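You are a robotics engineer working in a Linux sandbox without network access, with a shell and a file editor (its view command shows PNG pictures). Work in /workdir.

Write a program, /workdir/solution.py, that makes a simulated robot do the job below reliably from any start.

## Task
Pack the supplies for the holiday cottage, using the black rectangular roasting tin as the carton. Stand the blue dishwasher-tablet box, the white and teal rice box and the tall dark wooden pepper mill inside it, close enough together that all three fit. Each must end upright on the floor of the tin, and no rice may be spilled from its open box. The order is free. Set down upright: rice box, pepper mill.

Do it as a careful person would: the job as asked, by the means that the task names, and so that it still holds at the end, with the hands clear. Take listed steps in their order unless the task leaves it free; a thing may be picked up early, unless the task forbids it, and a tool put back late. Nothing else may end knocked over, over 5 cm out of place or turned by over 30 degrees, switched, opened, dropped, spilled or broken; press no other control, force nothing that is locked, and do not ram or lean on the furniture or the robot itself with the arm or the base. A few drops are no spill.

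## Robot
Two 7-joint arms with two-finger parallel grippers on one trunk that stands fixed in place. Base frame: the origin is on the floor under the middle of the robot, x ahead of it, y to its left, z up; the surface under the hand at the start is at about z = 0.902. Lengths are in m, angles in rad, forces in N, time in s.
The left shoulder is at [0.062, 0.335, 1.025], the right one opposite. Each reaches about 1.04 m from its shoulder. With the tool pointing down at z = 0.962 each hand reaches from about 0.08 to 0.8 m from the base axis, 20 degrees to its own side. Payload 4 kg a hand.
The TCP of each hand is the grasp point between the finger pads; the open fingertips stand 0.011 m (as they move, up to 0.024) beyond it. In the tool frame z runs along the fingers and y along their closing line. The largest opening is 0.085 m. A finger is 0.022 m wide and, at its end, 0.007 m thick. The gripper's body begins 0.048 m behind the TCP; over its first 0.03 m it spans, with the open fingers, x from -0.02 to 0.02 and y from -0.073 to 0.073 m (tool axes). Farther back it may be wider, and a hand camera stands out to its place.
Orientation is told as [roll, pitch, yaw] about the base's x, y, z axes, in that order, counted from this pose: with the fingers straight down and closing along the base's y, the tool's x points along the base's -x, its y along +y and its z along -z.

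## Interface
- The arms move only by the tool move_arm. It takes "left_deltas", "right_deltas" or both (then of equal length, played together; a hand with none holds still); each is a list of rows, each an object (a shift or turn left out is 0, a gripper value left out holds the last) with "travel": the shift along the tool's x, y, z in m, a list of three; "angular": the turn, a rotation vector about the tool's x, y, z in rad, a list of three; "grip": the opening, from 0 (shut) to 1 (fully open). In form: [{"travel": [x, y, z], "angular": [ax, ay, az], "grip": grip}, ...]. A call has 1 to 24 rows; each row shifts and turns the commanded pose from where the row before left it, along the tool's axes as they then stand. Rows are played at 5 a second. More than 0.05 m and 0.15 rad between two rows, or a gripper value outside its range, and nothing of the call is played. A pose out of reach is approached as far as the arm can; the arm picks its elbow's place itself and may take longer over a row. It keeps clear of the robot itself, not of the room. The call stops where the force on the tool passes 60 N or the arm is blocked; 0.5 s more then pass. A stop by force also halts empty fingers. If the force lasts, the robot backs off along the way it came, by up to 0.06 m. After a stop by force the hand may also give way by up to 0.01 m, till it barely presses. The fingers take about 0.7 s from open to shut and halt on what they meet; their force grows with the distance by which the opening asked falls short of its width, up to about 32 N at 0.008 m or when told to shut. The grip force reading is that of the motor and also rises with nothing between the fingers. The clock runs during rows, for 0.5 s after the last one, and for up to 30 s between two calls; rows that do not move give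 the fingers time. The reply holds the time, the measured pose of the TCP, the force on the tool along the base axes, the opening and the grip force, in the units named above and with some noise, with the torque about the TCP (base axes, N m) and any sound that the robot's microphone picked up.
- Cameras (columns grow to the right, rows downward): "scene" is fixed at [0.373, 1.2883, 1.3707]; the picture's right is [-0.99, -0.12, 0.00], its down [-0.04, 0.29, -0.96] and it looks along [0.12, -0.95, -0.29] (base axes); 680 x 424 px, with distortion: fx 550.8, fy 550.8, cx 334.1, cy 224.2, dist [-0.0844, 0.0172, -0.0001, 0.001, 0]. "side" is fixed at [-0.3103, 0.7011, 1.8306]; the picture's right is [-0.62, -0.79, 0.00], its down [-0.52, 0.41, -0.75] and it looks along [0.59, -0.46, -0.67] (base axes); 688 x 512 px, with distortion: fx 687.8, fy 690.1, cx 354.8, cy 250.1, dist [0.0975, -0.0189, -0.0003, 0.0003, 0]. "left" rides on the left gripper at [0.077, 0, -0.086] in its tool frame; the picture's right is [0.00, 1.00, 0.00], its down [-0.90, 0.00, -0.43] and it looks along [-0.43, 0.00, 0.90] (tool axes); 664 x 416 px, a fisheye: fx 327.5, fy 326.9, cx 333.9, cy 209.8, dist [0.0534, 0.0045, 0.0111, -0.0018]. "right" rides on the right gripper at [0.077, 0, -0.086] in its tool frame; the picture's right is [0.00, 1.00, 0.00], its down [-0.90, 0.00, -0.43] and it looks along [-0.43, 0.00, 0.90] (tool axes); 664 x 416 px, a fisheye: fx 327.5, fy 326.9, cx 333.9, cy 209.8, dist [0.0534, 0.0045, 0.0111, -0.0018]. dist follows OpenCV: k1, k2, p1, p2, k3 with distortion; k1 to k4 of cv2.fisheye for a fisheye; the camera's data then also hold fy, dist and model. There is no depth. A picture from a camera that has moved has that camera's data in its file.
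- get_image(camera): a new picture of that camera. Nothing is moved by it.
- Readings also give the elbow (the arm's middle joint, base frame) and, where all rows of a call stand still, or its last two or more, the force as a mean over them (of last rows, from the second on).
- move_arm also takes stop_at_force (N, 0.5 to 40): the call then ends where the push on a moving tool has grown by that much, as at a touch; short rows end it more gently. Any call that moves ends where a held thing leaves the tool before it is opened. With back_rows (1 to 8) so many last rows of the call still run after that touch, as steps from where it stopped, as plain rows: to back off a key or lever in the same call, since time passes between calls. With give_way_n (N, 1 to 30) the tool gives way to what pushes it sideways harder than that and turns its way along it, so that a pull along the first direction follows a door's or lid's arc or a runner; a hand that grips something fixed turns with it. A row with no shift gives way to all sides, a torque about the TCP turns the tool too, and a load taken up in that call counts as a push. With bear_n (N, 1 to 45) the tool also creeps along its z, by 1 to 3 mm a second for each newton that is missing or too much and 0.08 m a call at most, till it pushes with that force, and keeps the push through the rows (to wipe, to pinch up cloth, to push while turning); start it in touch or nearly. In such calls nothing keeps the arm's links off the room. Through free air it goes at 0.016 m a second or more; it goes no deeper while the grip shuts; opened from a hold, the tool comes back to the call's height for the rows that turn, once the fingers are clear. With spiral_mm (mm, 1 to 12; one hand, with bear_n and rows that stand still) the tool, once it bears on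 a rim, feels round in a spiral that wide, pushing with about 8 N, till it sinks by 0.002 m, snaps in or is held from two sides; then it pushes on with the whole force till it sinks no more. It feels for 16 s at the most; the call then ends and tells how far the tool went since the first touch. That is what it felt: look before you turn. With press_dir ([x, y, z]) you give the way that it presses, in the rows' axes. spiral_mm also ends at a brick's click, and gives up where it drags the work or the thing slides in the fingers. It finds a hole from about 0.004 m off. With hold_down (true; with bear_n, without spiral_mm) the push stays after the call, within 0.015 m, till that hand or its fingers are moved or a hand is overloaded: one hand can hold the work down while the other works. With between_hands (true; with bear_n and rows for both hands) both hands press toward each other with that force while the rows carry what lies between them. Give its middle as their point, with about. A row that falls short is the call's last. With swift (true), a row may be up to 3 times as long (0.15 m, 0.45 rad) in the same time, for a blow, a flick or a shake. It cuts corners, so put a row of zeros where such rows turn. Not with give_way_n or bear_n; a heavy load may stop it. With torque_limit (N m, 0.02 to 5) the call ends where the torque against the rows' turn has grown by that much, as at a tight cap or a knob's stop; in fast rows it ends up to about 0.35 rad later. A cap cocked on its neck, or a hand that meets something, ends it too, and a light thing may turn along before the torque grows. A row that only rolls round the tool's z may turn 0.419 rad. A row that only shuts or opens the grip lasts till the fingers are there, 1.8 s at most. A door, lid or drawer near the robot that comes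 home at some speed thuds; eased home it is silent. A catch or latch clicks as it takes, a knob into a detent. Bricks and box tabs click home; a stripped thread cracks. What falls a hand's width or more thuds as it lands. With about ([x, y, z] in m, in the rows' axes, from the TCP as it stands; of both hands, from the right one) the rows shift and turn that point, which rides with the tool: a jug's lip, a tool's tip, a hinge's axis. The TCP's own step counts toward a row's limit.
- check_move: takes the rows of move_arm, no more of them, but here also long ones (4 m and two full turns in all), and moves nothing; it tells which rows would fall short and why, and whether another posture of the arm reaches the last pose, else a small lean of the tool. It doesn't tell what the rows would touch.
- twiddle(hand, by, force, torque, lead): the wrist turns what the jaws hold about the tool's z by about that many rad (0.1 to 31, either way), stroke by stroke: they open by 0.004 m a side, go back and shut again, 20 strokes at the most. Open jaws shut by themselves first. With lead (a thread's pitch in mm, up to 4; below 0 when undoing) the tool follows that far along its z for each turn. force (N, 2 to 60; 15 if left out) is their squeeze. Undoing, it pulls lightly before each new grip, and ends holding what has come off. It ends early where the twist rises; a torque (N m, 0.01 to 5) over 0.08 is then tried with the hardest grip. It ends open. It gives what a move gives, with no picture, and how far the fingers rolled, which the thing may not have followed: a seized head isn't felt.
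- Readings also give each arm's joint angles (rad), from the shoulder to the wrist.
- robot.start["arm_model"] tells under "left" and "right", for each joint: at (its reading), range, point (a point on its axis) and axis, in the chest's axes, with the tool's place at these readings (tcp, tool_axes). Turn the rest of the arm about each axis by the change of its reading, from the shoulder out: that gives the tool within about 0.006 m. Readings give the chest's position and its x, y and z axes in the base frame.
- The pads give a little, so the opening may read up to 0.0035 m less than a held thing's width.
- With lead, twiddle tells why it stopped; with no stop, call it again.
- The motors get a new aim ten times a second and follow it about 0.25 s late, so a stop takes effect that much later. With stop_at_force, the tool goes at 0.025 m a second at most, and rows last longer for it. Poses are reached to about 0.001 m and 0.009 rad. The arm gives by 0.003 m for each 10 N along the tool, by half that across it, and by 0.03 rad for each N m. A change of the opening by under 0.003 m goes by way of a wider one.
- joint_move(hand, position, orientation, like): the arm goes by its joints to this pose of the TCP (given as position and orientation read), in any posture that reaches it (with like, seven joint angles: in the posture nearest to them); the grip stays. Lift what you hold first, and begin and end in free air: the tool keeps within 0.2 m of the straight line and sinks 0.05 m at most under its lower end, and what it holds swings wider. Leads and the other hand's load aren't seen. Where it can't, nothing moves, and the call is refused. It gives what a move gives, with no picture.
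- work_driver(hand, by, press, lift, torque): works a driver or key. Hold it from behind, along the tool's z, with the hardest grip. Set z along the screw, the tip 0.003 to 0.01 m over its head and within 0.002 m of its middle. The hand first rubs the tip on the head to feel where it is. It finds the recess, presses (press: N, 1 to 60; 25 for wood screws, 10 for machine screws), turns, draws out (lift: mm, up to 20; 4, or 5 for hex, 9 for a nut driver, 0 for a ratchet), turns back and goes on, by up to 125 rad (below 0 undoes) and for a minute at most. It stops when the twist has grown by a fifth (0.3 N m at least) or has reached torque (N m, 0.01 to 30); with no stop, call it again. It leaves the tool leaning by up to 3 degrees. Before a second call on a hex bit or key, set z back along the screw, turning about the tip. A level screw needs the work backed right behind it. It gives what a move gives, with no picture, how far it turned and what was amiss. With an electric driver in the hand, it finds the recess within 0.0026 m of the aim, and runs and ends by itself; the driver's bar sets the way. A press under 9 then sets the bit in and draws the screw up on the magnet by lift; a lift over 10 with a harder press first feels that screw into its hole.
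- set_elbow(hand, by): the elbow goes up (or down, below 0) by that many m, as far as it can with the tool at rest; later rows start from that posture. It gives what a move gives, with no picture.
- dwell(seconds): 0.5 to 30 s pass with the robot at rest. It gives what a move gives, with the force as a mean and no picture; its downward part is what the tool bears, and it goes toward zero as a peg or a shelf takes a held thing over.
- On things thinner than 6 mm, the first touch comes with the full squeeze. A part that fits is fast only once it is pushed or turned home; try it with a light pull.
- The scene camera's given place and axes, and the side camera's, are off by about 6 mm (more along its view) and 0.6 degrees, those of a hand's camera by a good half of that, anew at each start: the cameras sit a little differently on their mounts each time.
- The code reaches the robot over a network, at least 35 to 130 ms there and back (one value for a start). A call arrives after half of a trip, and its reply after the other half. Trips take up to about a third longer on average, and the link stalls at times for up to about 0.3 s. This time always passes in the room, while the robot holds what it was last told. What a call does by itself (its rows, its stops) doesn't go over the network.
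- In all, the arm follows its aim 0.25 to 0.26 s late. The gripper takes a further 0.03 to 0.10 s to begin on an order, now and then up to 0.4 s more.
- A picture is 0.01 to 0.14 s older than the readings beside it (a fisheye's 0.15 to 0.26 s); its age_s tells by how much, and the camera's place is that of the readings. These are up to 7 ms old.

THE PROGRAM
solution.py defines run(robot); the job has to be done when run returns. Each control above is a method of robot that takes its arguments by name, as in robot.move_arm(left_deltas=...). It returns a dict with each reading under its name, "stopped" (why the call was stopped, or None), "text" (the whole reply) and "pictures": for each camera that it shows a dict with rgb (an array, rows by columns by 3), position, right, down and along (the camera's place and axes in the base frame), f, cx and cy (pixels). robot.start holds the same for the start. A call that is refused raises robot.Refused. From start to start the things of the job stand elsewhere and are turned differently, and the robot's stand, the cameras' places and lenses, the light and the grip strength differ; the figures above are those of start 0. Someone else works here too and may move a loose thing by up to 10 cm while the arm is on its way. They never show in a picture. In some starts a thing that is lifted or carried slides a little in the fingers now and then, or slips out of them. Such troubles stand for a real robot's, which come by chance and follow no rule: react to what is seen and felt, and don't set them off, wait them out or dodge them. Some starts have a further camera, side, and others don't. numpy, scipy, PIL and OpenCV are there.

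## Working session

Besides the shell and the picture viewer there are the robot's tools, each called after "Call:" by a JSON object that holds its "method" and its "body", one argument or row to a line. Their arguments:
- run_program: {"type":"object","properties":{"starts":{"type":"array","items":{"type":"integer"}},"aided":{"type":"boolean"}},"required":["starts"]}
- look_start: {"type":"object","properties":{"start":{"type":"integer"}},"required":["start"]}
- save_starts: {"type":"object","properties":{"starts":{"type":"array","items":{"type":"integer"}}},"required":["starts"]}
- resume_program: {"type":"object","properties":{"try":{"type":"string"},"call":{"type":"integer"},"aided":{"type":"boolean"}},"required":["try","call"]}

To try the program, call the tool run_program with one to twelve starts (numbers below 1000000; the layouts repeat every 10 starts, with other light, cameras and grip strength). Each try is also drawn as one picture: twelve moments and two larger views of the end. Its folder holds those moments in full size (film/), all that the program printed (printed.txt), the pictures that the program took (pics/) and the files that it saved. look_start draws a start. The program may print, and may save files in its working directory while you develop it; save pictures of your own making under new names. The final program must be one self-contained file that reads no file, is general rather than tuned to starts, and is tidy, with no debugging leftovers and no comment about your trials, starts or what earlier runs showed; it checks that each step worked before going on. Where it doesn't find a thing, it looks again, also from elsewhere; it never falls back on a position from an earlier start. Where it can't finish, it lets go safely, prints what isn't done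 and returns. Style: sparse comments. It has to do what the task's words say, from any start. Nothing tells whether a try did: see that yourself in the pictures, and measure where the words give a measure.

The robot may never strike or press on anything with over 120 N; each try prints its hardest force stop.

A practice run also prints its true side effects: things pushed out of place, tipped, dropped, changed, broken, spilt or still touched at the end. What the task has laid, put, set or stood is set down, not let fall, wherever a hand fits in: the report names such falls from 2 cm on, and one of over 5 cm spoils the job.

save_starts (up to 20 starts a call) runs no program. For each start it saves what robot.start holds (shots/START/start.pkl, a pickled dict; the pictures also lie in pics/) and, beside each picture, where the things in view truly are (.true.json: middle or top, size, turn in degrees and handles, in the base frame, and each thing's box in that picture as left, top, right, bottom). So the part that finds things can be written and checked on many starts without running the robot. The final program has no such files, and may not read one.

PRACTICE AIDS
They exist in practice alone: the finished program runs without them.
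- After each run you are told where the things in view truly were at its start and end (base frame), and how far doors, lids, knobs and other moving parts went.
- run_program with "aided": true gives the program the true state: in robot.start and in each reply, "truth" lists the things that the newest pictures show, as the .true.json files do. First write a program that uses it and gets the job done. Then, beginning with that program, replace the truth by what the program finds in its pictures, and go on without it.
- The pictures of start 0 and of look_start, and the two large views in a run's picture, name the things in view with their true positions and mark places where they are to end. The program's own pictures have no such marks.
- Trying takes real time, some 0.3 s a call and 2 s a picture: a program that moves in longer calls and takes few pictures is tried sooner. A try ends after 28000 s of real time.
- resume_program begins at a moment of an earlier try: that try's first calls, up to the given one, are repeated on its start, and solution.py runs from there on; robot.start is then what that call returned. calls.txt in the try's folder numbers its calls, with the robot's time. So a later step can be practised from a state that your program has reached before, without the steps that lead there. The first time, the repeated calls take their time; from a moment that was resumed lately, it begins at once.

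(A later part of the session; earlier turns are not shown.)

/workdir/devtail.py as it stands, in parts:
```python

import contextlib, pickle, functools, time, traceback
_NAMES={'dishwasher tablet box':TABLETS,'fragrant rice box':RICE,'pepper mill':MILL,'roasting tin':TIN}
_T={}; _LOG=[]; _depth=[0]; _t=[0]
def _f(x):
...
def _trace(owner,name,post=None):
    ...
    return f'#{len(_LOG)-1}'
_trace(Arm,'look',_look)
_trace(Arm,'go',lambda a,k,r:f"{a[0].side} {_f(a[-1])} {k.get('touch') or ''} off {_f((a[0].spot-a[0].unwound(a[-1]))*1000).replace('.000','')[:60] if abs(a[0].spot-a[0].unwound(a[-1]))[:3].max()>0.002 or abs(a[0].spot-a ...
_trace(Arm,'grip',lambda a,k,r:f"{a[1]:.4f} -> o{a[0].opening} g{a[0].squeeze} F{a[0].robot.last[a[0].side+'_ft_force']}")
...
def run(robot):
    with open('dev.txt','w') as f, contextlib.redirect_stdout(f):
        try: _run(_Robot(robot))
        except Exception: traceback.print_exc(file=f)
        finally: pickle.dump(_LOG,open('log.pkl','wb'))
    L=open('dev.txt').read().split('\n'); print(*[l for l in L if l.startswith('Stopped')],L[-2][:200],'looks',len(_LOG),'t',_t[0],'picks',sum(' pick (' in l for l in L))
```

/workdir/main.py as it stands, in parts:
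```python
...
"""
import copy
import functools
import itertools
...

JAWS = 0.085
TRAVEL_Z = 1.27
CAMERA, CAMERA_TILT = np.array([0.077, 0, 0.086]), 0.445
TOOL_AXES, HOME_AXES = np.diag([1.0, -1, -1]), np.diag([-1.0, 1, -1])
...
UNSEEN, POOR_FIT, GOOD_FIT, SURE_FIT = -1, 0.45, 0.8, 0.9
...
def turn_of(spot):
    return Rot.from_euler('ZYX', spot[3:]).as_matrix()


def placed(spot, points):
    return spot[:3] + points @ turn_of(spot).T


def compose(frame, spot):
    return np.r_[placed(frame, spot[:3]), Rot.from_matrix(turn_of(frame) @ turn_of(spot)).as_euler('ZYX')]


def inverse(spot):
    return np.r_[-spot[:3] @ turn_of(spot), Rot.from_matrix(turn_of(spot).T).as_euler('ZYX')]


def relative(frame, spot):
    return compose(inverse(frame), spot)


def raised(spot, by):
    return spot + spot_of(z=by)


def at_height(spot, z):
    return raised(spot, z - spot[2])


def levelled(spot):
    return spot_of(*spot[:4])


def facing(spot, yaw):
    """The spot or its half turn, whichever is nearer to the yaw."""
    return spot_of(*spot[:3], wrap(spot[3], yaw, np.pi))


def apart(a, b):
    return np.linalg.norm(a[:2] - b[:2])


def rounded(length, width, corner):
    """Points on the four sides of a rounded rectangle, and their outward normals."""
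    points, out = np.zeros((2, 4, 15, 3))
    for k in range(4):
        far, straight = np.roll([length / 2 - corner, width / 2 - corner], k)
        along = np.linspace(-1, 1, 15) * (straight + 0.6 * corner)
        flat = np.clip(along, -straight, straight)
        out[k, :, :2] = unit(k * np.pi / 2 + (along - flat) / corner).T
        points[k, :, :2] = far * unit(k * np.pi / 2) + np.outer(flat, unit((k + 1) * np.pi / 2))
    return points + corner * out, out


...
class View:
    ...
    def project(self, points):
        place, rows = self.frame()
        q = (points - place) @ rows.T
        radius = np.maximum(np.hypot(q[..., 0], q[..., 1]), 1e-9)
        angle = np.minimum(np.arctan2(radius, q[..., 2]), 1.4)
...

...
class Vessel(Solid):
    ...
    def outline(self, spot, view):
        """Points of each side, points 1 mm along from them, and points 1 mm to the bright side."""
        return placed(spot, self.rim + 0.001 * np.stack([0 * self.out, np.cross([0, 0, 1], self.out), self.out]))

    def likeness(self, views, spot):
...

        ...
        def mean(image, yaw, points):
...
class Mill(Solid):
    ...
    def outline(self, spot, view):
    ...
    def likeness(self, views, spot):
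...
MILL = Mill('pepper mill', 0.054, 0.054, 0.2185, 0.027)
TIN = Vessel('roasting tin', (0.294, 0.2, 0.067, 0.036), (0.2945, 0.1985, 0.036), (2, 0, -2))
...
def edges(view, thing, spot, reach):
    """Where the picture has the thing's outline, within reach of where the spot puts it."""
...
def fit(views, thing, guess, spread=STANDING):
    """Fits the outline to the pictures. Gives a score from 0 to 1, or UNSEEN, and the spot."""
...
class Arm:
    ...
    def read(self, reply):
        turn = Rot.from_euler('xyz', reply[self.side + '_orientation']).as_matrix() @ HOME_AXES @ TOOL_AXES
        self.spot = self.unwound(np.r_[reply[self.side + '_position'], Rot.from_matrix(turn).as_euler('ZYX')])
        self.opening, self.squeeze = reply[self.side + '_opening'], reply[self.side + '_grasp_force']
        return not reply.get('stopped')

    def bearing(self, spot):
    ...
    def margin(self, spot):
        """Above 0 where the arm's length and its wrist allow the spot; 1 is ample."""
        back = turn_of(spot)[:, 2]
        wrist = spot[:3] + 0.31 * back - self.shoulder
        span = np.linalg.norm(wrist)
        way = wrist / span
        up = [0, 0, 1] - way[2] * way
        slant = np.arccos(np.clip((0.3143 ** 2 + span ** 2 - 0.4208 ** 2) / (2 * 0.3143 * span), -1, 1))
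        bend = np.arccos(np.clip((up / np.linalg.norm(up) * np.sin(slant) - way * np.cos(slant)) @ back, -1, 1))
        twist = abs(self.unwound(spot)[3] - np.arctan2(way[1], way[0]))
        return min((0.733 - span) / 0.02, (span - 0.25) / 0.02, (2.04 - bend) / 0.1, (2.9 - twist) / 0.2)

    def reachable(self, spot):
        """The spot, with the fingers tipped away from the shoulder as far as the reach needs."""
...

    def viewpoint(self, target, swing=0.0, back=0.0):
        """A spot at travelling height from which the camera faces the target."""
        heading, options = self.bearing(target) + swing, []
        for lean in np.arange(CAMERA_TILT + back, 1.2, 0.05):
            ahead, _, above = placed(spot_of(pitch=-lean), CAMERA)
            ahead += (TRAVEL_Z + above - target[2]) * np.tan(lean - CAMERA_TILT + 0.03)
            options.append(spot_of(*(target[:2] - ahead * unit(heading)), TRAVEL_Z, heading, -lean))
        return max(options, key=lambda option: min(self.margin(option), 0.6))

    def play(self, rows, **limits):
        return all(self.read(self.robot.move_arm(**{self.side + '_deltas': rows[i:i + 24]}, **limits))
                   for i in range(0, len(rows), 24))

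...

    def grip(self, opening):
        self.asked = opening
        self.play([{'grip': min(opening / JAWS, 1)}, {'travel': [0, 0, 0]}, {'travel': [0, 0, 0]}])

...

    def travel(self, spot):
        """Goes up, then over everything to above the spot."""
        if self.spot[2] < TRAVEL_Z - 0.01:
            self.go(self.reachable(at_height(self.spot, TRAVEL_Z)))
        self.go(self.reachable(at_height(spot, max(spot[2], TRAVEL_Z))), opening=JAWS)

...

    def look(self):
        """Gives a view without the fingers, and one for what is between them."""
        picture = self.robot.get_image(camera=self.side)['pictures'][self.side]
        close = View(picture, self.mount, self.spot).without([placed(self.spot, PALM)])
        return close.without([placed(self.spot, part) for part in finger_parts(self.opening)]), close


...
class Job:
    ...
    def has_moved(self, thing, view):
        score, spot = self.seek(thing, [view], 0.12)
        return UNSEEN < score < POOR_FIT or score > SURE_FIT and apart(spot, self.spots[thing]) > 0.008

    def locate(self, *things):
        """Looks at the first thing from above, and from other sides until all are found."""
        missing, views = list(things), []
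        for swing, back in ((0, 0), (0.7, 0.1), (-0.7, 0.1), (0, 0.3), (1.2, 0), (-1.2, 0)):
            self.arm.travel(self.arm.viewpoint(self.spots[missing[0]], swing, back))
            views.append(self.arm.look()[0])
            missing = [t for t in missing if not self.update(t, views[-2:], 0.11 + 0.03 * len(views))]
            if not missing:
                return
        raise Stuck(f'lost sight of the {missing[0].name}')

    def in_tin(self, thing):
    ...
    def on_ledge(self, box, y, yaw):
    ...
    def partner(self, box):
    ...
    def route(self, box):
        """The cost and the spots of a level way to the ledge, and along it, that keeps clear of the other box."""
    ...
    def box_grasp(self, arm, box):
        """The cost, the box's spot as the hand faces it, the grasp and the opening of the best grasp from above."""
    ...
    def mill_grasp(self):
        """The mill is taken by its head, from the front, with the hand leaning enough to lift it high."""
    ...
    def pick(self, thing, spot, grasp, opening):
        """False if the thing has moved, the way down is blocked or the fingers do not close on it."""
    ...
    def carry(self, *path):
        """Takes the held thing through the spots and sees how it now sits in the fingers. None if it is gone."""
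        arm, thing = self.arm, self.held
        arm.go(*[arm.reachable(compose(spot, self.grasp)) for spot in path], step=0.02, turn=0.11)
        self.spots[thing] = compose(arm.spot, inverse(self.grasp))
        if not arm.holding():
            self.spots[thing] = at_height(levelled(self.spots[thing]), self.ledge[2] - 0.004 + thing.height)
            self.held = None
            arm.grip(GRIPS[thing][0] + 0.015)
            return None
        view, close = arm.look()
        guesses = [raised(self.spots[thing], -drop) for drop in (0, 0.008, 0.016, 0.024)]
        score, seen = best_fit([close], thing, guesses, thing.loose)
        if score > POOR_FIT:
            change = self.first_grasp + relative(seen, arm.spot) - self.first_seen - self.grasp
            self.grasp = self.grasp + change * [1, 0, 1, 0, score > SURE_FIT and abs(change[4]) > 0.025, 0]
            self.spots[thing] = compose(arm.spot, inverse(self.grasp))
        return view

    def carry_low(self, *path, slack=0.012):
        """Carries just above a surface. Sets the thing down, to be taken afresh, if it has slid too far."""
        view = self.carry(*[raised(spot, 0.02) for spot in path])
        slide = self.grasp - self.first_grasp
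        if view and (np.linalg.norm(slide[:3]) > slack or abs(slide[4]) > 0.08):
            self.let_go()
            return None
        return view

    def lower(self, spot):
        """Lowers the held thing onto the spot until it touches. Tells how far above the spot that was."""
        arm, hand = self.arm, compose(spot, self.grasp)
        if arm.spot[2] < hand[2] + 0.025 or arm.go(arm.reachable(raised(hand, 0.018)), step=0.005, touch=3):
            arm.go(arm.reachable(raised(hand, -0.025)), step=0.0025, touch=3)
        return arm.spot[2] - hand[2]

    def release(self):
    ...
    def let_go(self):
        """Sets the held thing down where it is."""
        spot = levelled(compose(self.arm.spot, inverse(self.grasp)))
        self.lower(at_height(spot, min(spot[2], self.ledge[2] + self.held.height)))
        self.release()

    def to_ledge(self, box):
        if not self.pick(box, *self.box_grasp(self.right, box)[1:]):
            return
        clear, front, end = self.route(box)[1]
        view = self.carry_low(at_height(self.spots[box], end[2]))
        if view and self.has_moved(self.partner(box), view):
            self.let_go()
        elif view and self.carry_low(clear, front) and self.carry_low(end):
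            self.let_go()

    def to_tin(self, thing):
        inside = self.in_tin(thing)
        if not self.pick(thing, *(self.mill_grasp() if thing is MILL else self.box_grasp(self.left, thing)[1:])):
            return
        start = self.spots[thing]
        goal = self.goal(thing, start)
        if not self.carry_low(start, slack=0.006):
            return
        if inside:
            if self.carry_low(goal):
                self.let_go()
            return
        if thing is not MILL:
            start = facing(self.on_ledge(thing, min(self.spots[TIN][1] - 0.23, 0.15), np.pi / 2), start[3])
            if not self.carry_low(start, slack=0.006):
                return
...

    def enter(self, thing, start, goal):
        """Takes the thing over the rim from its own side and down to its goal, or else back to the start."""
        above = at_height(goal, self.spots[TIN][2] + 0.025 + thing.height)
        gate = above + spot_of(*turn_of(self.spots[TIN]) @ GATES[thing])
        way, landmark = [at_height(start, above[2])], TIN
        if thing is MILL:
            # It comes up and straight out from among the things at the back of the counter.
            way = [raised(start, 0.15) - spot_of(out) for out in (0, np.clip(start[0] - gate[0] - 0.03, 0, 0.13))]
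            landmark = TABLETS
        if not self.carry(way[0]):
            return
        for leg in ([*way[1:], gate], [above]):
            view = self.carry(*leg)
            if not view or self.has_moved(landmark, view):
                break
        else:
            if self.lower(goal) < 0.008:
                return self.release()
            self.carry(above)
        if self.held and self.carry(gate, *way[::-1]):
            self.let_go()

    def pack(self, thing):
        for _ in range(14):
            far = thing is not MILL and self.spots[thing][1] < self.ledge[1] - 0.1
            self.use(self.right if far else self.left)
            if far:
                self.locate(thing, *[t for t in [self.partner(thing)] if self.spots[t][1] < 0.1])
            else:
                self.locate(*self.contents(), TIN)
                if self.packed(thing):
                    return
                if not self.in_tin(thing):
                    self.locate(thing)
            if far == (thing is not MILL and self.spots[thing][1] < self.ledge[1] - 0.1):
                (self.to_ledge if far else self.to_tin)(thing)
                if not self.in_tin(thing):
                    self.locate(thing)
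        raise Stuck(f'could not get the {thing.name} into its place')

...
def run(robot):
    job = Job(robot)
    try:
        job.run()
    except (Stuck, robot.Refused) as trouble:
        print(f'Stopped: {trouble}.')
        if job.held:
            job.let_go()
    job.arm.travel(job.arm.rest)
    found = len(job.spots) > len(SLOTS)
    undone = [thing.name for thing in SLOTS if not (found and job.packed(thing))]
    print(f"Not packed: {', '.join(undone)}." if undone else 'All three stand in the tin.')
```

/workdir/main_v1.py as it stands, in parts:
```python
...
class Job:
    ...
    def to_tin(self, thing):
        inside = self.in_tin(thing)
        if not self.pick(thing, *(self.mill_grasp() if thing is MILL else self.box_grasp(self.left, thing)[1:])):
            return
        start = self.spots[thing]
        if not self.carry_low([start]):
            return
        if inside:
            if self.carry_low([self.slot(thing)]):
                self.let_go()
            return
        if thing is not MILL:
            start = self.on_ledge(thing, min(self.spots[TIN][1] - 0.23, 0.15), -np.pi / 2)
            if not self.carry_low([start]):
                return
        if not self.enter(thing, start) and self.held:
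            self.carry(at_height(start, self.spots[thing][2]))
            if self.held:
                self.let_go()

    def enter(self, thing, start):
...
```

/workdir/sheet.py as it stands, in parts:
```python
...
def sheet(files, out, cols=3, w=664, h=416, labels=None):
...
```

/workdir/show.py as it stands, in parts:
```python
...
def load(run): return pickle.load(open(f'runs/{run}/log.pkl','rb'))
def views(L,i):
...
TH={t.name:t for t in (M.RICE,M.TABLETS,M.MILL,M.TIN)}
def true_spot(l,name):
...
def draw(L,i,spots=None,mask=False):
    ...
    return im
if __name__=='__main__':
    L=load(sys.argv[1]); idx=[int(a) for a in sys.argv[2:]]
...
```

```bash
cd /workdir; grep -n "fit roasting" runs/009_start21/dev.txt | head -8 | cut -c1-160; grep -h -A3 "has_moved (" runs/009_*/dev.txt runs/011*/dev.txt | grep fit | sed 's/  */ /g; s/ -\?0\.000 -\?0\.000\]/]/g' | cut -c1-150; python - <<'E'
from show import *
L=load('009_start21')
l=L[25]
ims=[draw(L,25,{'roasting tin':l['spots']['roasting tin']}),draw(L,25,{'roasting tin':true_spot(l,'roasting tin')},mask=True),draw(L,18,{'roasting tin':true_spot(l,'roasting tin')}),draw(L,19)]
sheet(ims,'v/s.png',2,664,416)
E
```

```text
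14:  35.0 fit roasting tin 1.00 [0.532 0.441 0.971 0.000 -0.000 0.000] ERR u1.5 v0.7 z0.5 a0.0 tilt0 [1.0, 0.49, 0.47]
102: 128.7       fit roasting tin 1.00 [0.532 0.441 0.971 -0.000 -0.000 0.000] ERR u1.7 v1.3 z0.0 a-0.0 tilt0
150: 164.0         fit roasting tin 1.00 [0.527 0.435 0.970 0.039 -0.000 0.000] ERR u-3.3 v-5.3 z-0.1 a2.2 tilt0
151: 164.0         fit roasting tin 1.00 [0.527 0.434 0.970 0.041 -0.000 0.000] ERR u-3.4 v-5.5 z-0.0 a2.4 tilt0 [1.0, -1.0, -1.0, -1.0]
180: 187.9       fit roasting tin 1.00 [0.532 0.441 0.971 -0.000 -0.000 -0.000] ERR u2.2 v1.1 z0.1 a-0.0 tilt0
227: 220.9         fit roasting tin 1.00 [0.528 0.436 0.970 0.024 -0.000 0.000] ERR u-2.1 v-3.6 z-0.0 a1.4 tilt0
228: 220.9         fit roasting tin 1.00 [0.528 0.436 0.971 0.027 -0.000 0.000] ERR u-2.2 v-3.9 z0.0 a1.5 tilt0 [1.0, -1.0, -1.0, -1.0]
236: 224.7         fit roasting tin 1.00 [0.531 0.440 0.970 -0.000 0.000 0.000] ERR u0.7 v-0.4 z-0.7 a-0.0 tilt0
 98.8 fit tablet box -1.00 [0.690 -0.259 1.078 -1.564] ERR u0.0 v-0.5 z-3.5 a0.4 tilt1
 164.0 fit roasting tin 1.00 [0.527 0.435 0.970 0.039] ERR u-3.3 v-5.3 z-0.1 a2.2 tilt0
 164.0 fit roasting tin 1.00 [0.527 0.434 0.970 0.041] ERR u-3.4 v-5.5 z-0.0 a2.4 tilt0 [1.0, -1.0, -1.0, -1.0]
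 220.9 fit roasting tin 1.00 [0.528 0.436 0.970 0.024] ERR u-2.1 v-3.6 z-0.0 a1.4 tilt0
 220.9 fit roasting tin 1.00 [0.528 0.436 0.971 0.027] ERR u-2.2 v-3.9 z0.0 a1.5 tilt0 [1.0, -1.0, -1.0, -1.0]
 224.7 fit roasting tin 1.00 [0.531 0.440 0.970 -0.000] ERR u0.7 v-0.4 z-0.7 a-0.0 tilt0
 270.0 fit rice box -1.00 [0.442 0.444 1.077 -1.573] ERR u0.1 v-1.4 z-3.2 a-0.1 tilt0
 333.8 fit roasting tin 1.00 [0.531 0.439 0.971 0.004] ERR u1.5 v-1.2 z0.5 a0.2 tilt0
 337.1 fit roasting tin -1.00 [0.532 0.441 0.971 0.001] ERR u1.6 v1.5 z0.5 a0.0 tilt0
 396.3 fit tablet box 0.91 [0.560 0.409 1.085 -0.008] ERR u1.7 v-1.3 z0.4 a-0.5 tilt0
 399.1 fit tablet box 1.00 [0.561 0.410 1.087 -0.006] ERR u3.2 v-0.4 z2.3 a-0.4 tilt0
 100.5 fit tablet box 0.99 [0.600 -0.280 1.079 1.205] ERR u0.4 v-1.1 z-2.2 a1.1 tilt1
 160.0 fit roasting tin 1.00 [0.477 0.385 0.971 0.025] ERR u-2.7 v-4.8 z0.8 a1.5 tilt0
 160.0 fit roasting tin 1.00 [0.477 0.385 0.971 0.029] ERR u-2.9 v-5.1 z0.9 a1.7 tilt0 [1.0, -1.0, 1.0, 1.0]
 163.9 fit roasting tin 1.00 [0.481 0.389 0.970 -0.001] ERR u0.5 v-1.1 z-0.4 a-0.0 tilt0
 208.5 fit rice box -1.00 [0.389 0.394 1.078 -1.574] ERR u-1.5 v0.5 z-1.7 a-0.2 tilt0
 270.0 fit roasting tin 1.00 [0.481 0.390 0.972 0.001] ERR u1.3 v-0.2 z1.0 a0.0 tilt0
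 273.5 fit roasting tin -1.00 [0.480 0.391 0.972 -0.000] ERR u0.4 v1.2 z1.0 a-0.0 tilt0
 335.4 fit tablet box -1.00 [0.512 0.359 1.088 -0.002] ERR u3.5 v-0.5 z3.3 a-0.1 tilt0
 336.8 fit tablet box -1.00 [0.512 0.359 1.088 -0.002] ERR u3.5 v-0.5 z3.3 a-0.1 tilt0
 395.4 fit tablet box -1.00 [0.510 0.360 1.089 0.012] ERR u1.9 v-0.2 z4.5 a0.7 tilt0
 397.0 fit tablet box -1.00 [0.510 0.360 1.089 -0.004] ERR u1.9 v0.3 z4.5 a-0.3 tilt0
 101.4 fit tablet box -1.00 [0.641 -0.327 1.081 0.669] ERR u0.0 v-1.7 z-0.9 a0.3 tilt1
 163.4 fit roasting tin 1.00 [0.478 0.388 0.969 0.005] ERR u-1.8 v-2.0 z-1.5 a0.3 tilt0
 166.9 fit roasting tin 1.00 [0.480 0.390 0.969 -0.002] ERR u-0.3 v-0.2 z-1.9 a-0.1 tilt0
 211.0 fit rice box -1.00 [0.391 0.391 1.076 -1.566] ERR u-1.0 v-0.0 z-4.4 a0.3 tilt0
 273.6 fit roasting tin 1.00 [0.480 0.389 0.969 0.002] ERR u0.1 v-0.7 z-1.2 a0.1 tilt0
 277.0 fit roasting tin -1.00 [0.480 0.390 0.969 -0.001] ERR u0.0 v0.5 z-1.3 a-0.1 tilt0
 339.6 fit tablet box -1.00 [0.512 0.358 1.085 0.001] ERR u2.8 v-0.9 z0.4 a0.0 tilt0
 341.0 fit tablet box -1.00 [0.512 0.358 1.085 0.001] ERR u2.8 v-0.9 z0.4 a0.0 tilt0
 102.7 fit tablet box 0.91 [0.562 -0.274 1.082 1.353] ERR u2.7 v-2.0 z0.7 a1.5 tilt1
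 162.6 fit roasting tin 1.00 [0.430 0.437 0.971 0.007] ERR u-0.1 v-3.1 z0.3 a0.4 tilt0
 166.0 fit roasting tin 1.00 [0.431 0.439 0.970 -0.001] ERR u1.0 v-1.3 z-0.3 a-0.1 tilt0
 211.9 fit rice box -1.00 [0.342 0.444 1.078 -1.563] ERR u-0.8 v1.2 z-2.1 a0.5 tilt0
 274.5 fit roasting tin 1.00 [0.432 0.439 0.971 0.002] ERR u1.8 v-0.8 z0.4 a0.1 tilt0
 277.9 fit roasting tin -1.00 [0.431 0.441 0.971 -0.000] ERR u1.0 v0.9 z0.4 a-0.0 tilt0
 331.6 fit tablet box 0.97 [0.459 0.409 1.085 -0.001] ERR u2.4 v0.4 z0.8 a-0.1 tilt0
 334.4 fit tablet box 1.00 [0.460 0.409 1.085 -0.005] ERR u1.4 v0.3 z0.2 a-0.3 tilt0
 101.8 fit tablet box 0.87 [0.530 -0.241 1.080 1.434] ERR u-0.7 v1.0 z-1.3 a0.1 tilt1
 101.8 fit tablet box 0.87 [0.530 -0.241 1.080 1.434] ERR u-0.7 v1.0 z-1.4 a0.2 tilt1 [0.87, 0.87, -1.0, -1.0]
 163.1 fit roasting tin 0.99 [0.429 0.438 0.970 0.007] ERR u-1.3 v-1.7 z-0.8 a0.4 tilt0
 166.4 fit roasting tin 1.00 [0.431 0.440 0.969 -0.001] ERR u0.6 v0.2 z-2.0 a-0.0 tilt0
 211.0 fit rice box -1.00 [0.342 0.445 1.077 -1.570] ERR u-2.6 v-0.5 z-3.0 a0.0 tilt0
 271.7 fit roasting tin 1.00 [0.430 0.441 0.970 -0.001] ERR u0.1 v1.1 z-0.9 a-0.1 tilt0
 275.1 fit roasting tin -1.00 [0.430 0.442 0.970 -0.001] ERR u-0.4 v2.2 z-0.9 a-0.0 tilt0
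 326.6 fit tablet box 1.00 [0.460 0.410 1.084 -0.006] ERR u2.0 v-0.8 z-0.0 a-0.3 tilt0
 329.4 fit tablet box 0.91 [0.461 0.411 1.086 -0.006] ERR u3.3 v-0.3 z1.4 a-0.3 tilt0
 97.8 fit tablet box -1.00 [0.649 -0.301 1.080 -0.024] ERR u2.2 v-1.5 z-1.3 a-1.4 tilt1
 155.2 fit roasting tin 1.00 [0.441 0.407 0.970 0.203] ERR u-4.3 v-5.8 z-0.8 a2.7 tilt0
 155.2 fit roasting tin 1.00 [0.441 0.406 0.970 0.207] ERR u-4.5 v-6.0 z-0.7 a2.8 tilt0 [1.0, -1.0, -1.0, -1.0]
 158.9 fit roasting tin 0.98 [0.443 0.413 0.969 0.160] ERR u-0.6 v0.0 z-1.7 a0.2 tilt0
 299.8 fit rice box -1.00 [0.355 0.401 1.077 -1.413] ERR u-1.1 v-1.1 z-2.6 a0.0 tilt0
 361.6 fit roasting tin 1.00 [0.444 0.412 0.970 0.159] ERR u-0.7 v-1.0 z-0.5 a0.1 tilt0
 364.8 fit roasting tin -1.00 [0.443 0.414 0.970 0.160] ERR u-0.6 v0.8 z-0.6 a0.2 tilt0
 414.0 fit tablet box -1.00 [0.479 0.390 1.083 0.162] ERR u1.1 v-1.1 z-1.3 a0.3 tilt0
 415.1 fit tablet box -1.00 [0.479 0.390 1.083 0.162] ERR u1.1 v-1.1 z-1.3 a0.3 tilt0
 97.8 fit tablet box -1.00 [0.641 -0.327 1.081 0.669] ERR u0.0 v-1.7 z-0.8 a0.4 tilt1
 160.2 fit roasting tin 1.00 [0.478 0.387 0.970 0.010] ERR u-1.9 v-2.9 z-0.7 a0.6 tilt0
 163.6 fit roasting tin 1.00 [0.480 0.389 0.969 -0.001] ERR u-0.3 v-1.2 z-1.2 a-0.0 tilt0
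 207.5 fit rice box -1.00 [0.392 0.392 1.076 -1.576] ERR u-0.1 v0.2 z-3.6 a-0.3 tilt0
 269.8 fit roasting tin 1.00 [0.480 0.389 0.970 0.003] ERR u0.2 v-0.6 z-0.3 a0.2 tilt0
 273.1 fit roasting tin -1.00 [0.480 0.390 0.970 0.000] ERR u0.1 v0.4 z-0.4 a0.0 tilt0
 335.5 fit tablet box 1.00 [0.508 0.358 1.084 0.006] ERR u0.2 v-2.5 z-0.5 a0.4 tilt0
 338.2 fit tablet box 0.91 [0.509 0.359 1.085 -0.000] ERR u1.3 v-2.3 z0.1 a-0.0 tilt0
```

View /workdir/v/s.png

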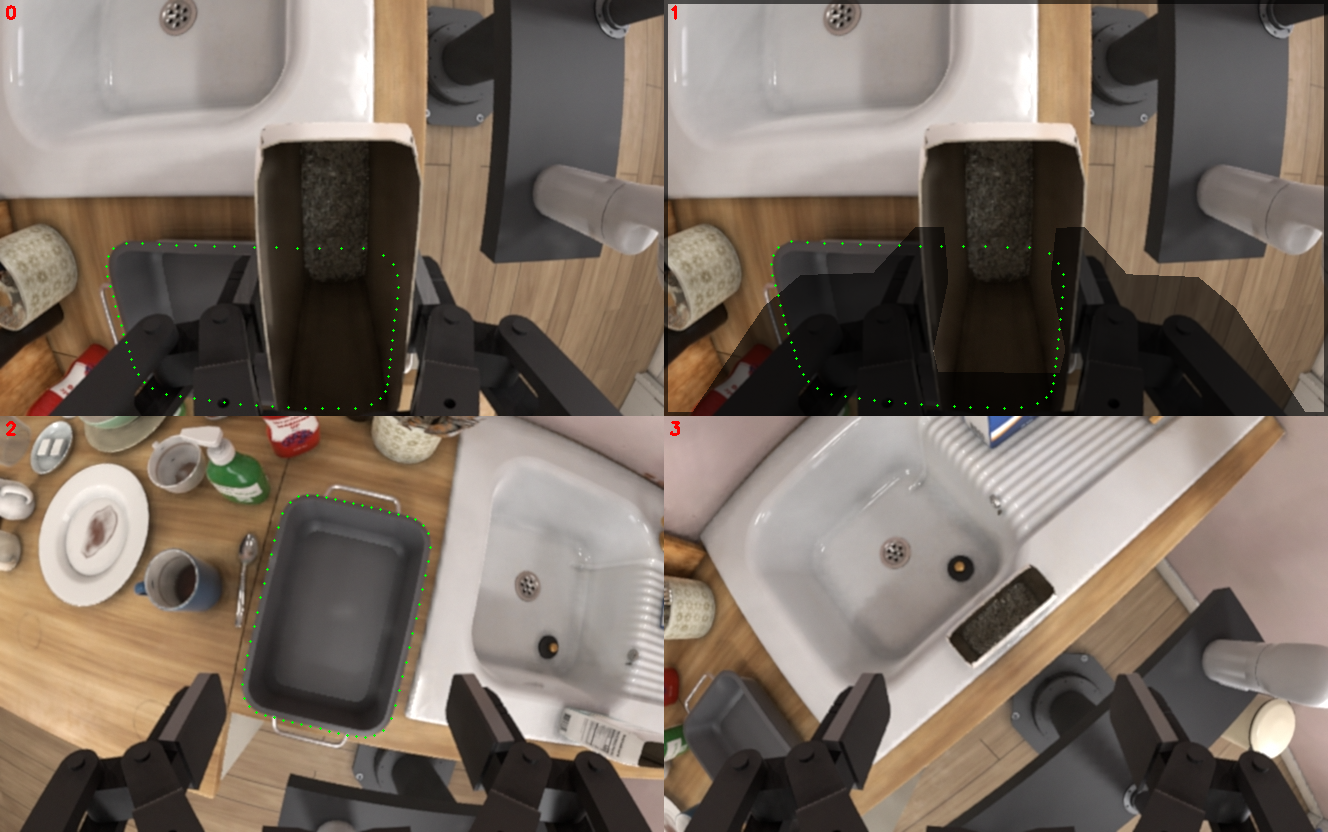

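```bash
cd /workdir; awk '$1+0>=286 && $1+0<=307 || $1+0>=351' runs/011_start32/dev.txt | grep -E "fit|look|update|locate" | sed 's/  */ /g; s/ -\?0\.000 -\?0\.000\]/]/g' | grep -v "update (" | cut -c1-150
```

```text
 289.2 look #44
 289.2 fit rice box 1.00 [0.393 0.392 1.073 -1.576] ERR u-0.3 v0.6 z-6.7 a-0.3 tilt0
 289.2 -> update True
 289.2 fit tablet box 0.71 [0.512 0.360 1.087 0.014] ERR u3.7 v-1.4 z2.9 a0.8 tilt0
 289.2 fit tablet box 0.73 [0.483 0.424 1.094 -0.016] ERR u-25.3 v63.5 z9.1 a-0.9 tilt0 [0.71, 0.73, 0.65, 0.73]
 289.2 -> update False
 289.2 fit roasting tin 1.00 [0.480 0.391 0.970 0.001] ERR u0.2 v0.5 z-0.6 a0.0 tilt0
 289.2 -> update True
 292.1 look #45
 292.1 fit tablet box 0.80 [0.512 0.360 1.087 0.009] ERR u3.6 v-1.1 z2.4 a0.5 tilt0
 292.1 fit tablet box 0.80 [0.512 0.360 1.087 0.010] ERR u3.6 v-1.1 z2.4 a0.6 tilt0 [0.8, 0.8, 0.77, 0.71]
 292.1 -> update True
 292.1 locate (rice box, tablet box, roasting tin) 
 295.4 look #46
 295.4 fit rice box 1.00 [0.392 0.392 1.073 -1.575] ERR u-0.3 v0.3 z-7.1 a-0.3 tilt0
 295.4 -> update True
 295.4 fit tablet box 0.72 [0.512 0.360 1.087 0.014] ERR u3.6 v-1.3 z2.9 a0.8 tilt0
 295.4 fit tablet box 0.73 [0.446 0.357 1.091 0.067] ERR u-61.8 v-4.5 z6.6 a3.8 tilt0 [0.72, 0.68, 0.73, 0.52]
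 295.4 -> update False
 295.4 fit roasting tin 1.00 [0.480 0.390 0.970 -0.000] ERR u0.2 v0.5 z-0.6 a-0.0 tilt0
 295.4 -> update True
 298.6 look #47
 298.6 fit tablet box 0.80 [0.512 0.360 1.086 0.009] ERR u3.6 v-0.9 z2.0 a0.5 tilt0
 298.6 fit tablet box 0.80 [0.512 0.360 1.086 0.008] ERR u3.6 v-0.9 z1.9 a0.4 tilt0 [0.8, 0.8, 0.79, 0.68]
 298.6 -> update False
 302.8 look #48
 302.8 fit tablet box 0.90 [0.511 0.360 1.086 0.006] ERR u3.5 v-0.9 z1.6 a0.3 tilt0
 302.8 fit tablet box 0.90 [0.511 0.360 1.086 0.006] ERR u3.5 v-0.9 z1.4 a0.4 tilt0 [0.9, 0.89, 0.86, 0.71]
 302.8 -> update True
 302.8 locate (pepper mill) 
 306.5 look #49
 306.5 fit pepper mill 1.00 [0.822 0.431 1.123 -0.000] ERR u-0.4 v0.1 z1.4 a0.0 tilt0
 306.5 -> update True
 355.7 look #56
 355.7 fit rice box 1.00 [0.393 0.392 1.073 -1.575] ERR u-0.2 v0.5 z-7.3 a-0.3 tilt0
 355.7 -> update True
 355.7 fit tablet box 0.74 [0.512 0.360 1.086 0.013] ERR u4.1 v-0.6 z1.5 a0.8 tilt0
 355.7 fit tablet box 0.74 [0.512 0.360 1.086 0.014] ERR u4.1 v-0.6 z1.5 a0.8 tilt0 [0.74, 0.44, 0.7, 0.67]
 355.7 -> update False
 355.7 fit pepper mill 1.00 [0.541 0.432 1.126 -1.451] ERR u0.1 v0.4 z-0.2 a0.0 tilt0
 355.7 -> update True
 355.7 fit roasting tin 1.00 [0.481 0.390 0.971 0.000] ERR u0.5 v0.4 z0.0 a0.0 tilt0
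 355.7 -> update True
 358.6 look #57
 358.6 fit tablet box 0.82 [0.512 0.360 1.086 0.007] ERR u3.9 v-0.6 z1.3 a0.4 tilt0
 358.6 fit tablet box 0.82 [0.512 0.360 1.086 0.007] ERR u3.9 v-0.6 z1.3 a0.4 tilt0 [0.82, 0.82, 0.77, 0.71]
 358.6 -> update True
```

```bash
cd /workdir; python - <<'E'
from show import *
L=load('011_start32')
ims=[draw(L,i,{'tablet box':true_spot(L[i],'tablet box')}) for i in (44,45,48,56)]
sheet(ims,'v/s.png',2,664,416)
E
```

```text
(no output)
```

View /workdir/v/s.png

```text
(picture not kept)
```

```bash
cd /workdir; cat > t18.py <<'E'
from show import *
import main as M
np.set_printoptions(precision=2,suppress=True,linewidth=200)
def detail(L,idx,name):
    T=TH[name]; V=[views(L,i)[0] for i in idx]
    sc,s=M.fit(V,T,true_spot(L[idx[0]],name))
    at,normal,weight,seen=map(np.array,zip(*[M.edges(v,T,s,0.002) for v in V]))
    miss=((np.array([v.project(T.outline(s,v)[0]) for v in V])-at)*normal).sum(-1)
    print(idx,name,round(sc,2),'like',round(float(T.likeness(V,s)),2),'w',weight.mean((0,2)),'ok',(abs(miss)<2).mean((0,2)),'miss',miss.mean((0,2)))
if __name__=='__main__':
    L=load('011_start32')
    for i in (44,45,48,56,57): detail(L,[i],'tablet box')
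    im=draw(L,44)[0:190,310:450]; im2=draw(L,48)[110:290,250:420]
    sheet([cv2.resize(im,None,fx=4,fy=4,interpolation=cv2.INTER_CUBIC),cv2.resize(im2,None,fx=4,fy=4,interpolation=cv2.INTER_CUBIC)],'v/s.png',2,560,760)
E
python t18.py
```

```text
[44] tablet box 0.71 like 1.0 w [0.39 0.96 1.   0.95] ok [1. 1. 1. 1.] miss [0.36 0.24 0.09 0.31]
[45] tablet box 0.89 like 1.0 w [0.76 0.97 1.   1.  ] ok [1. 1. 1. 1.] miss [-0.23  0.33 -0.19  0.32]
[48] tablet box 0.91 like 1.0 w [0.83 0.98 1.   0.96] ok [1. 1. 1. 1.] miss [-0.28  0.48 -0.22  0.46]
[56] tablet box 0.74 like 1.0 w [0.46 0.88 1.   0.97] ok [1. 1. 1. 1.] miss [-0.53  0.45 -0.17  0.27]
[57] tablet box 0.89 like 1.0 w [0.77 0.97 1.   0.99] ok [1. 1. 1. 1.] miss [-0.19  0.36 -0.17  0.3 ]
```

View /workdir/v/s.png

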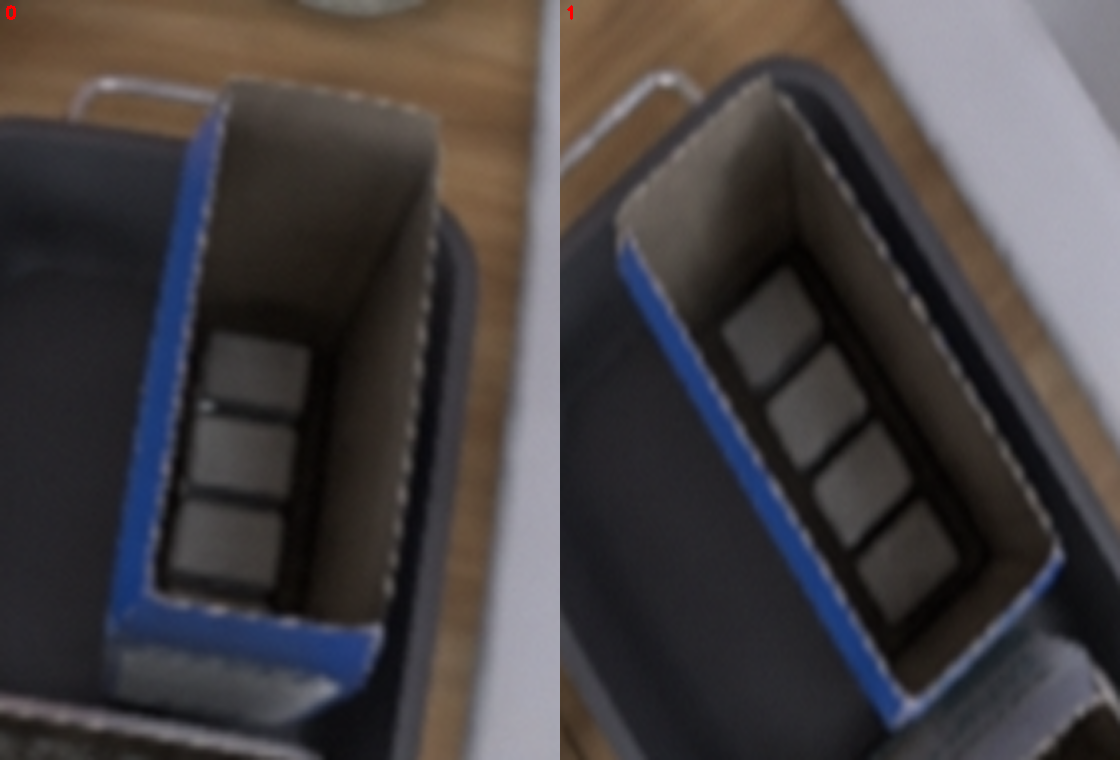

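```bash
cd /workdir; cp main.py main_v2.py; python - <<'E'
s=open('main.py').read()
def rep(a,b):
    global s
    assert s.count(a)==1,(s.count(a),a)
    s=s.replace(a,b)
rep("import copy\n","import contextlib\nimport copy\n")
rep("""def rounded(length""",'''def unlike(a, b):
    """The distance between two spots, with a radian of turn counted as 0.1 m."""
    return np.linalg.norm(relative(a, b) * np.repeat([1, 0.1], 3))


def rounded(length''')
rep("""        self.opening, self.squeeze = reply[self.side + '_opening'], reply[self.side + '_grasp_force']
""","""        self.opening, self.squeeze = reply[self.side + '_opening'], reply[self.side + '_grasp_force']
        self.joints = np.array(reply[self.side + '_joint angles'])
""")
a=s.index("    def play(self"); b=s.index("    def grip(self")
s=s[:a]+'''    def posture(self, spot):
        """Rough joint angles of the posture that margin() assumes: the elbow high, the camera outward."""
        bearing = self.bearing(placed(spot, [0, 0, WRIST]))
        return np.array([-self.sign * bearing, 0.1, 0, 1.15, 0, 1.45, self.sign * (bearing - spot[3])])

    def play(self, rows, **limits):
        return self.read(self.robot.move_arm(**{self.side + '_deltas': rows}, **limits))

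    def go(self, *path, step=0.04, turn=0.13, opening=None, touch=None):
        """Moves through the spots in straight lines. False if the arm was stopped or fell short."""
        spots, rows = [self.spot], []
        for end in map(self.unwound, path):
            start, change = spots[-1], end - spots[-1]
            count = int(np.ceil(max(np.linalg.norm(change[:3]) / step, np.linalg.norm(change[3:]) / turn, 1)))
            spots += [start + change * t for t in np.r_[(np.arange(count) + 0.5) / count, 1]]
        for a, b in zip(spots, spots[1:]):
            axes = turn_of(a) @ TOOL_AXES
            rows.append({'travel': ((b - a)[:3] @ axes).tolist(),
                         'angular': Rot.from_matrix(axes.T @ turn_of(b) @ TOOL_AXES).as_rotvec().tolist()})
        rows += [{'travel': [0, 0, 0]} for _ in range(3)]
        if opening is not None:
            rows[0]['grip'] = min(opening / JAWS, 1)
        limits = {'stop_at_force': touch} if touch else {}
        return all(self.play(rows[i:i + 24], **limits) and unlike(spots[:i + 25][-1], self.spot) < 0.01
                   for i in range(0, len(rows), 24))

'''+s[b:]
a=s.index("    def travel(self"); b=s.index("    def look(self")
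s=s[:a]+'''    def swing(self, spot):
        """Goes by the joints to the spot, into the usual posture."""
        angles = Rot.from_matrix(turn_of(spot) @ TOOL_AXES @ HOME_AXES).as_euler('xyz')
        with contextlib.suppress(self.robot.Refused):
            self.read(self.robot.joint_move(hand=self.side, position=spot[:3].tolist(), orientation=angles.tolist(),
                                            like=self.posture(spot).tolist()))

    def travel(self, spot):
        """Goes up, then over everything to above the spot, and rights the elbow if it has wandered."""
        if self.spot[2] < TRAVEL_Z - 0.01:
            self.go(self.reachable(at_height(self.spot, TRAVEL_Z)))
        top = self.reachable(at_height(spot, max(spot[2], TRAVEL_Z)))
        self.go(top, opening=JAWS)
        if abs(self.joints - self.posture(self.spot))[[0, 2]].max() > 0.45:
            self.swing(self.spot)
            self.go(top)

    def unfold(self):
        self.go(at_height(self.spot, max(self.spot[2], 1.2)))
        self.swing(self.rest)
        self.travel(self.rest)

'''+s[b:]
rep("wrist = spot[:3] + 0.31 * back - self.shoulder","wrist = spot[:3] + WRIST * back - self.shoulder")
rep("JAWS = 0.085\n","JAWS, WRIST = 0.085, 0.31\n")
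rep("score > SURE_FIT and apart(spot, self.spots[thing]) > 0.008","score > SURE_FIT and apart(spot, self.spots[thing]) > 0.012")
rep('''"""Looks at the first thing from above, and from other sides until all are found."""''','''"""Looks at the things from above, and from other sides until all are found."""''')
rep("""        for swing, back in ((0, 0), (0.7, 0.1), (-0.7, 0.1), (0, 0.3), (1.2, 0), (-1.2, 0)):
            self.arm.travel(self.arm.viewpoint(self.spots[missing[0]], swing, back))
""","""        for aside, back in ((0, 0), (0.7, 0.1), (-0.7, 0.1), (0, 0.3), (1.2, 0), (-1.2, 0)):
            self.arm.travel(self.arm.viewpoint(np.mean([self.spots[t] for t in missing], 0), aside, back))
""")
rep("def viewpoint(self, target, swing=0.0, back=0.0):","def viewpoint(self, target, aside, back):")
rep("self.bearing(target) + swing, []","self.bearing(target) + aside, []")
rep('''        """Takes the held thing through the spots and sees how it now sits in the fingers. None if it is gone."""
        arm, thing = self.arm, self.held
        arm.go(''','''        """Takes the held thing through the spots and sees how it then sits in the fingers.

        Gives the view from there; None if the thing is gone or has not got there.
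        """
        arm, thing = self.arm, self.held
        arrived = arm.go(''')
rep("""            self.spots[thing] = compose(arm.spot, inverse(self.grasp))
        return view
""","""            self.spots[thing] = compose(arm.spot, inverse(self.grasp))
        return view if arrived else None
""")
a=s.index("    def carry_low(self"); b=s.index("    def lower(self")
s=s[:a]+'''    def carry_low(self, *path, slack=0.012):
        """Carries just above a surface. None too if the thing has slid so far that it must be taken afresh."""
        view = self.carry(*[raised(spot, 0.02) for spot in path])
        slide = self.grasp - self.first_grasp
        return view if np.linalg.norm(slide[:3]) < slack and abs(slide[4]) < 0.08 else None

'''+s[b:]
rep('''        """Sets the held thing down where it is."""
        spot = levelled(compose(self.arm.spot, inverse(self.grasp)))
        self.lower(at_height(spot, min(spot[2], self.ledge[2] + self.held.height)))
        self.release()
''','''        """Sets whatever is held down where it is."""
        if self.held:
            spot = levelled(self.spots[self.held])
            self.lower(at_height(spot, min(spot[2], self.ledge[2] + self.held.height)))
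            self.release()
''')
a=s.index("    def to_ledge(self"); b=s.index("    def enter(self")
s=s[:a]+'''    def to_ledge(self, box):
        if self.pick(box, *self.box_grasp(self.right, box)[1:]):
            clear, front, end = self.route(box)[1]
            view = self.carry_low(at_height(self.spots[box], end[2]))
            if view and not self.has_moved(self.partner(box), view) and self.carry_low(clear, front):
                self.carry_low(end)

    def to_tin(self, thing):
        inside = self.in_tin(thing)
        if not self.pick(thing, *(self.mill_grasp() if thing is MILL else self.box_grasp(self.left, thing)[1:])):
            return
        start = self.spots[thing]
        goal = self.goal(thing, start)
        if not self.carry_low(start, slack=0.006):
            return
        if inside:
            self.carry_low(goal)
        elif thing is MILL:
            self.enter(thing, start, goal)
        else:
            start = facing(self.on_ledge(thing, min(self.spots[TIN][1] - 0.23, 0.15), np.pi / 2), start[3])
            if self.carry_low(start, slack=0.006):
                self.enter(thing, start, goal)

'''+s[b:]
rep("""        if self.held and self.carry(gate, *way[::-1]):
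            self.let_go()
""","""        if self.held:
            self.carry(gate, *way[::-1])
""")
rep("""                (self.to_ledge if far else self.to_tin)(thing)
""","""                (self.to_ledge if far else self.to_tin)(thing)
                self.let_go()
""")
rep("""        if job.held:
            job.let_go()
""","""        job.let_go()
""")
open('main.py','w').write(s)
d=open('devtail.py').read()
d=d.replace("_trace(Arm,'look',_look)","_trace(Arm,'look',_look)\n_trace(Arm,'swing',lambda a,k,r:f\"J{' '.join(f'{q:.1f}' for q in a[0].joints)} {a[0].robot.last.get('stopped')}\")")
d=d.replace("'picks',sum(' pick (' in l for l in L))","'picks',sum(' pick (' in l for l in L),'short',sum('SHORT' in l for l in L),'swings',sum(' swing J' in l for l in L),'moved',sum('has_moved True' in l for l in L))")
open('devtail.py','w').write(d)
E
cat main.py devtail.py > solution.py; python -c "import solution"
```

```text
(no output)
```

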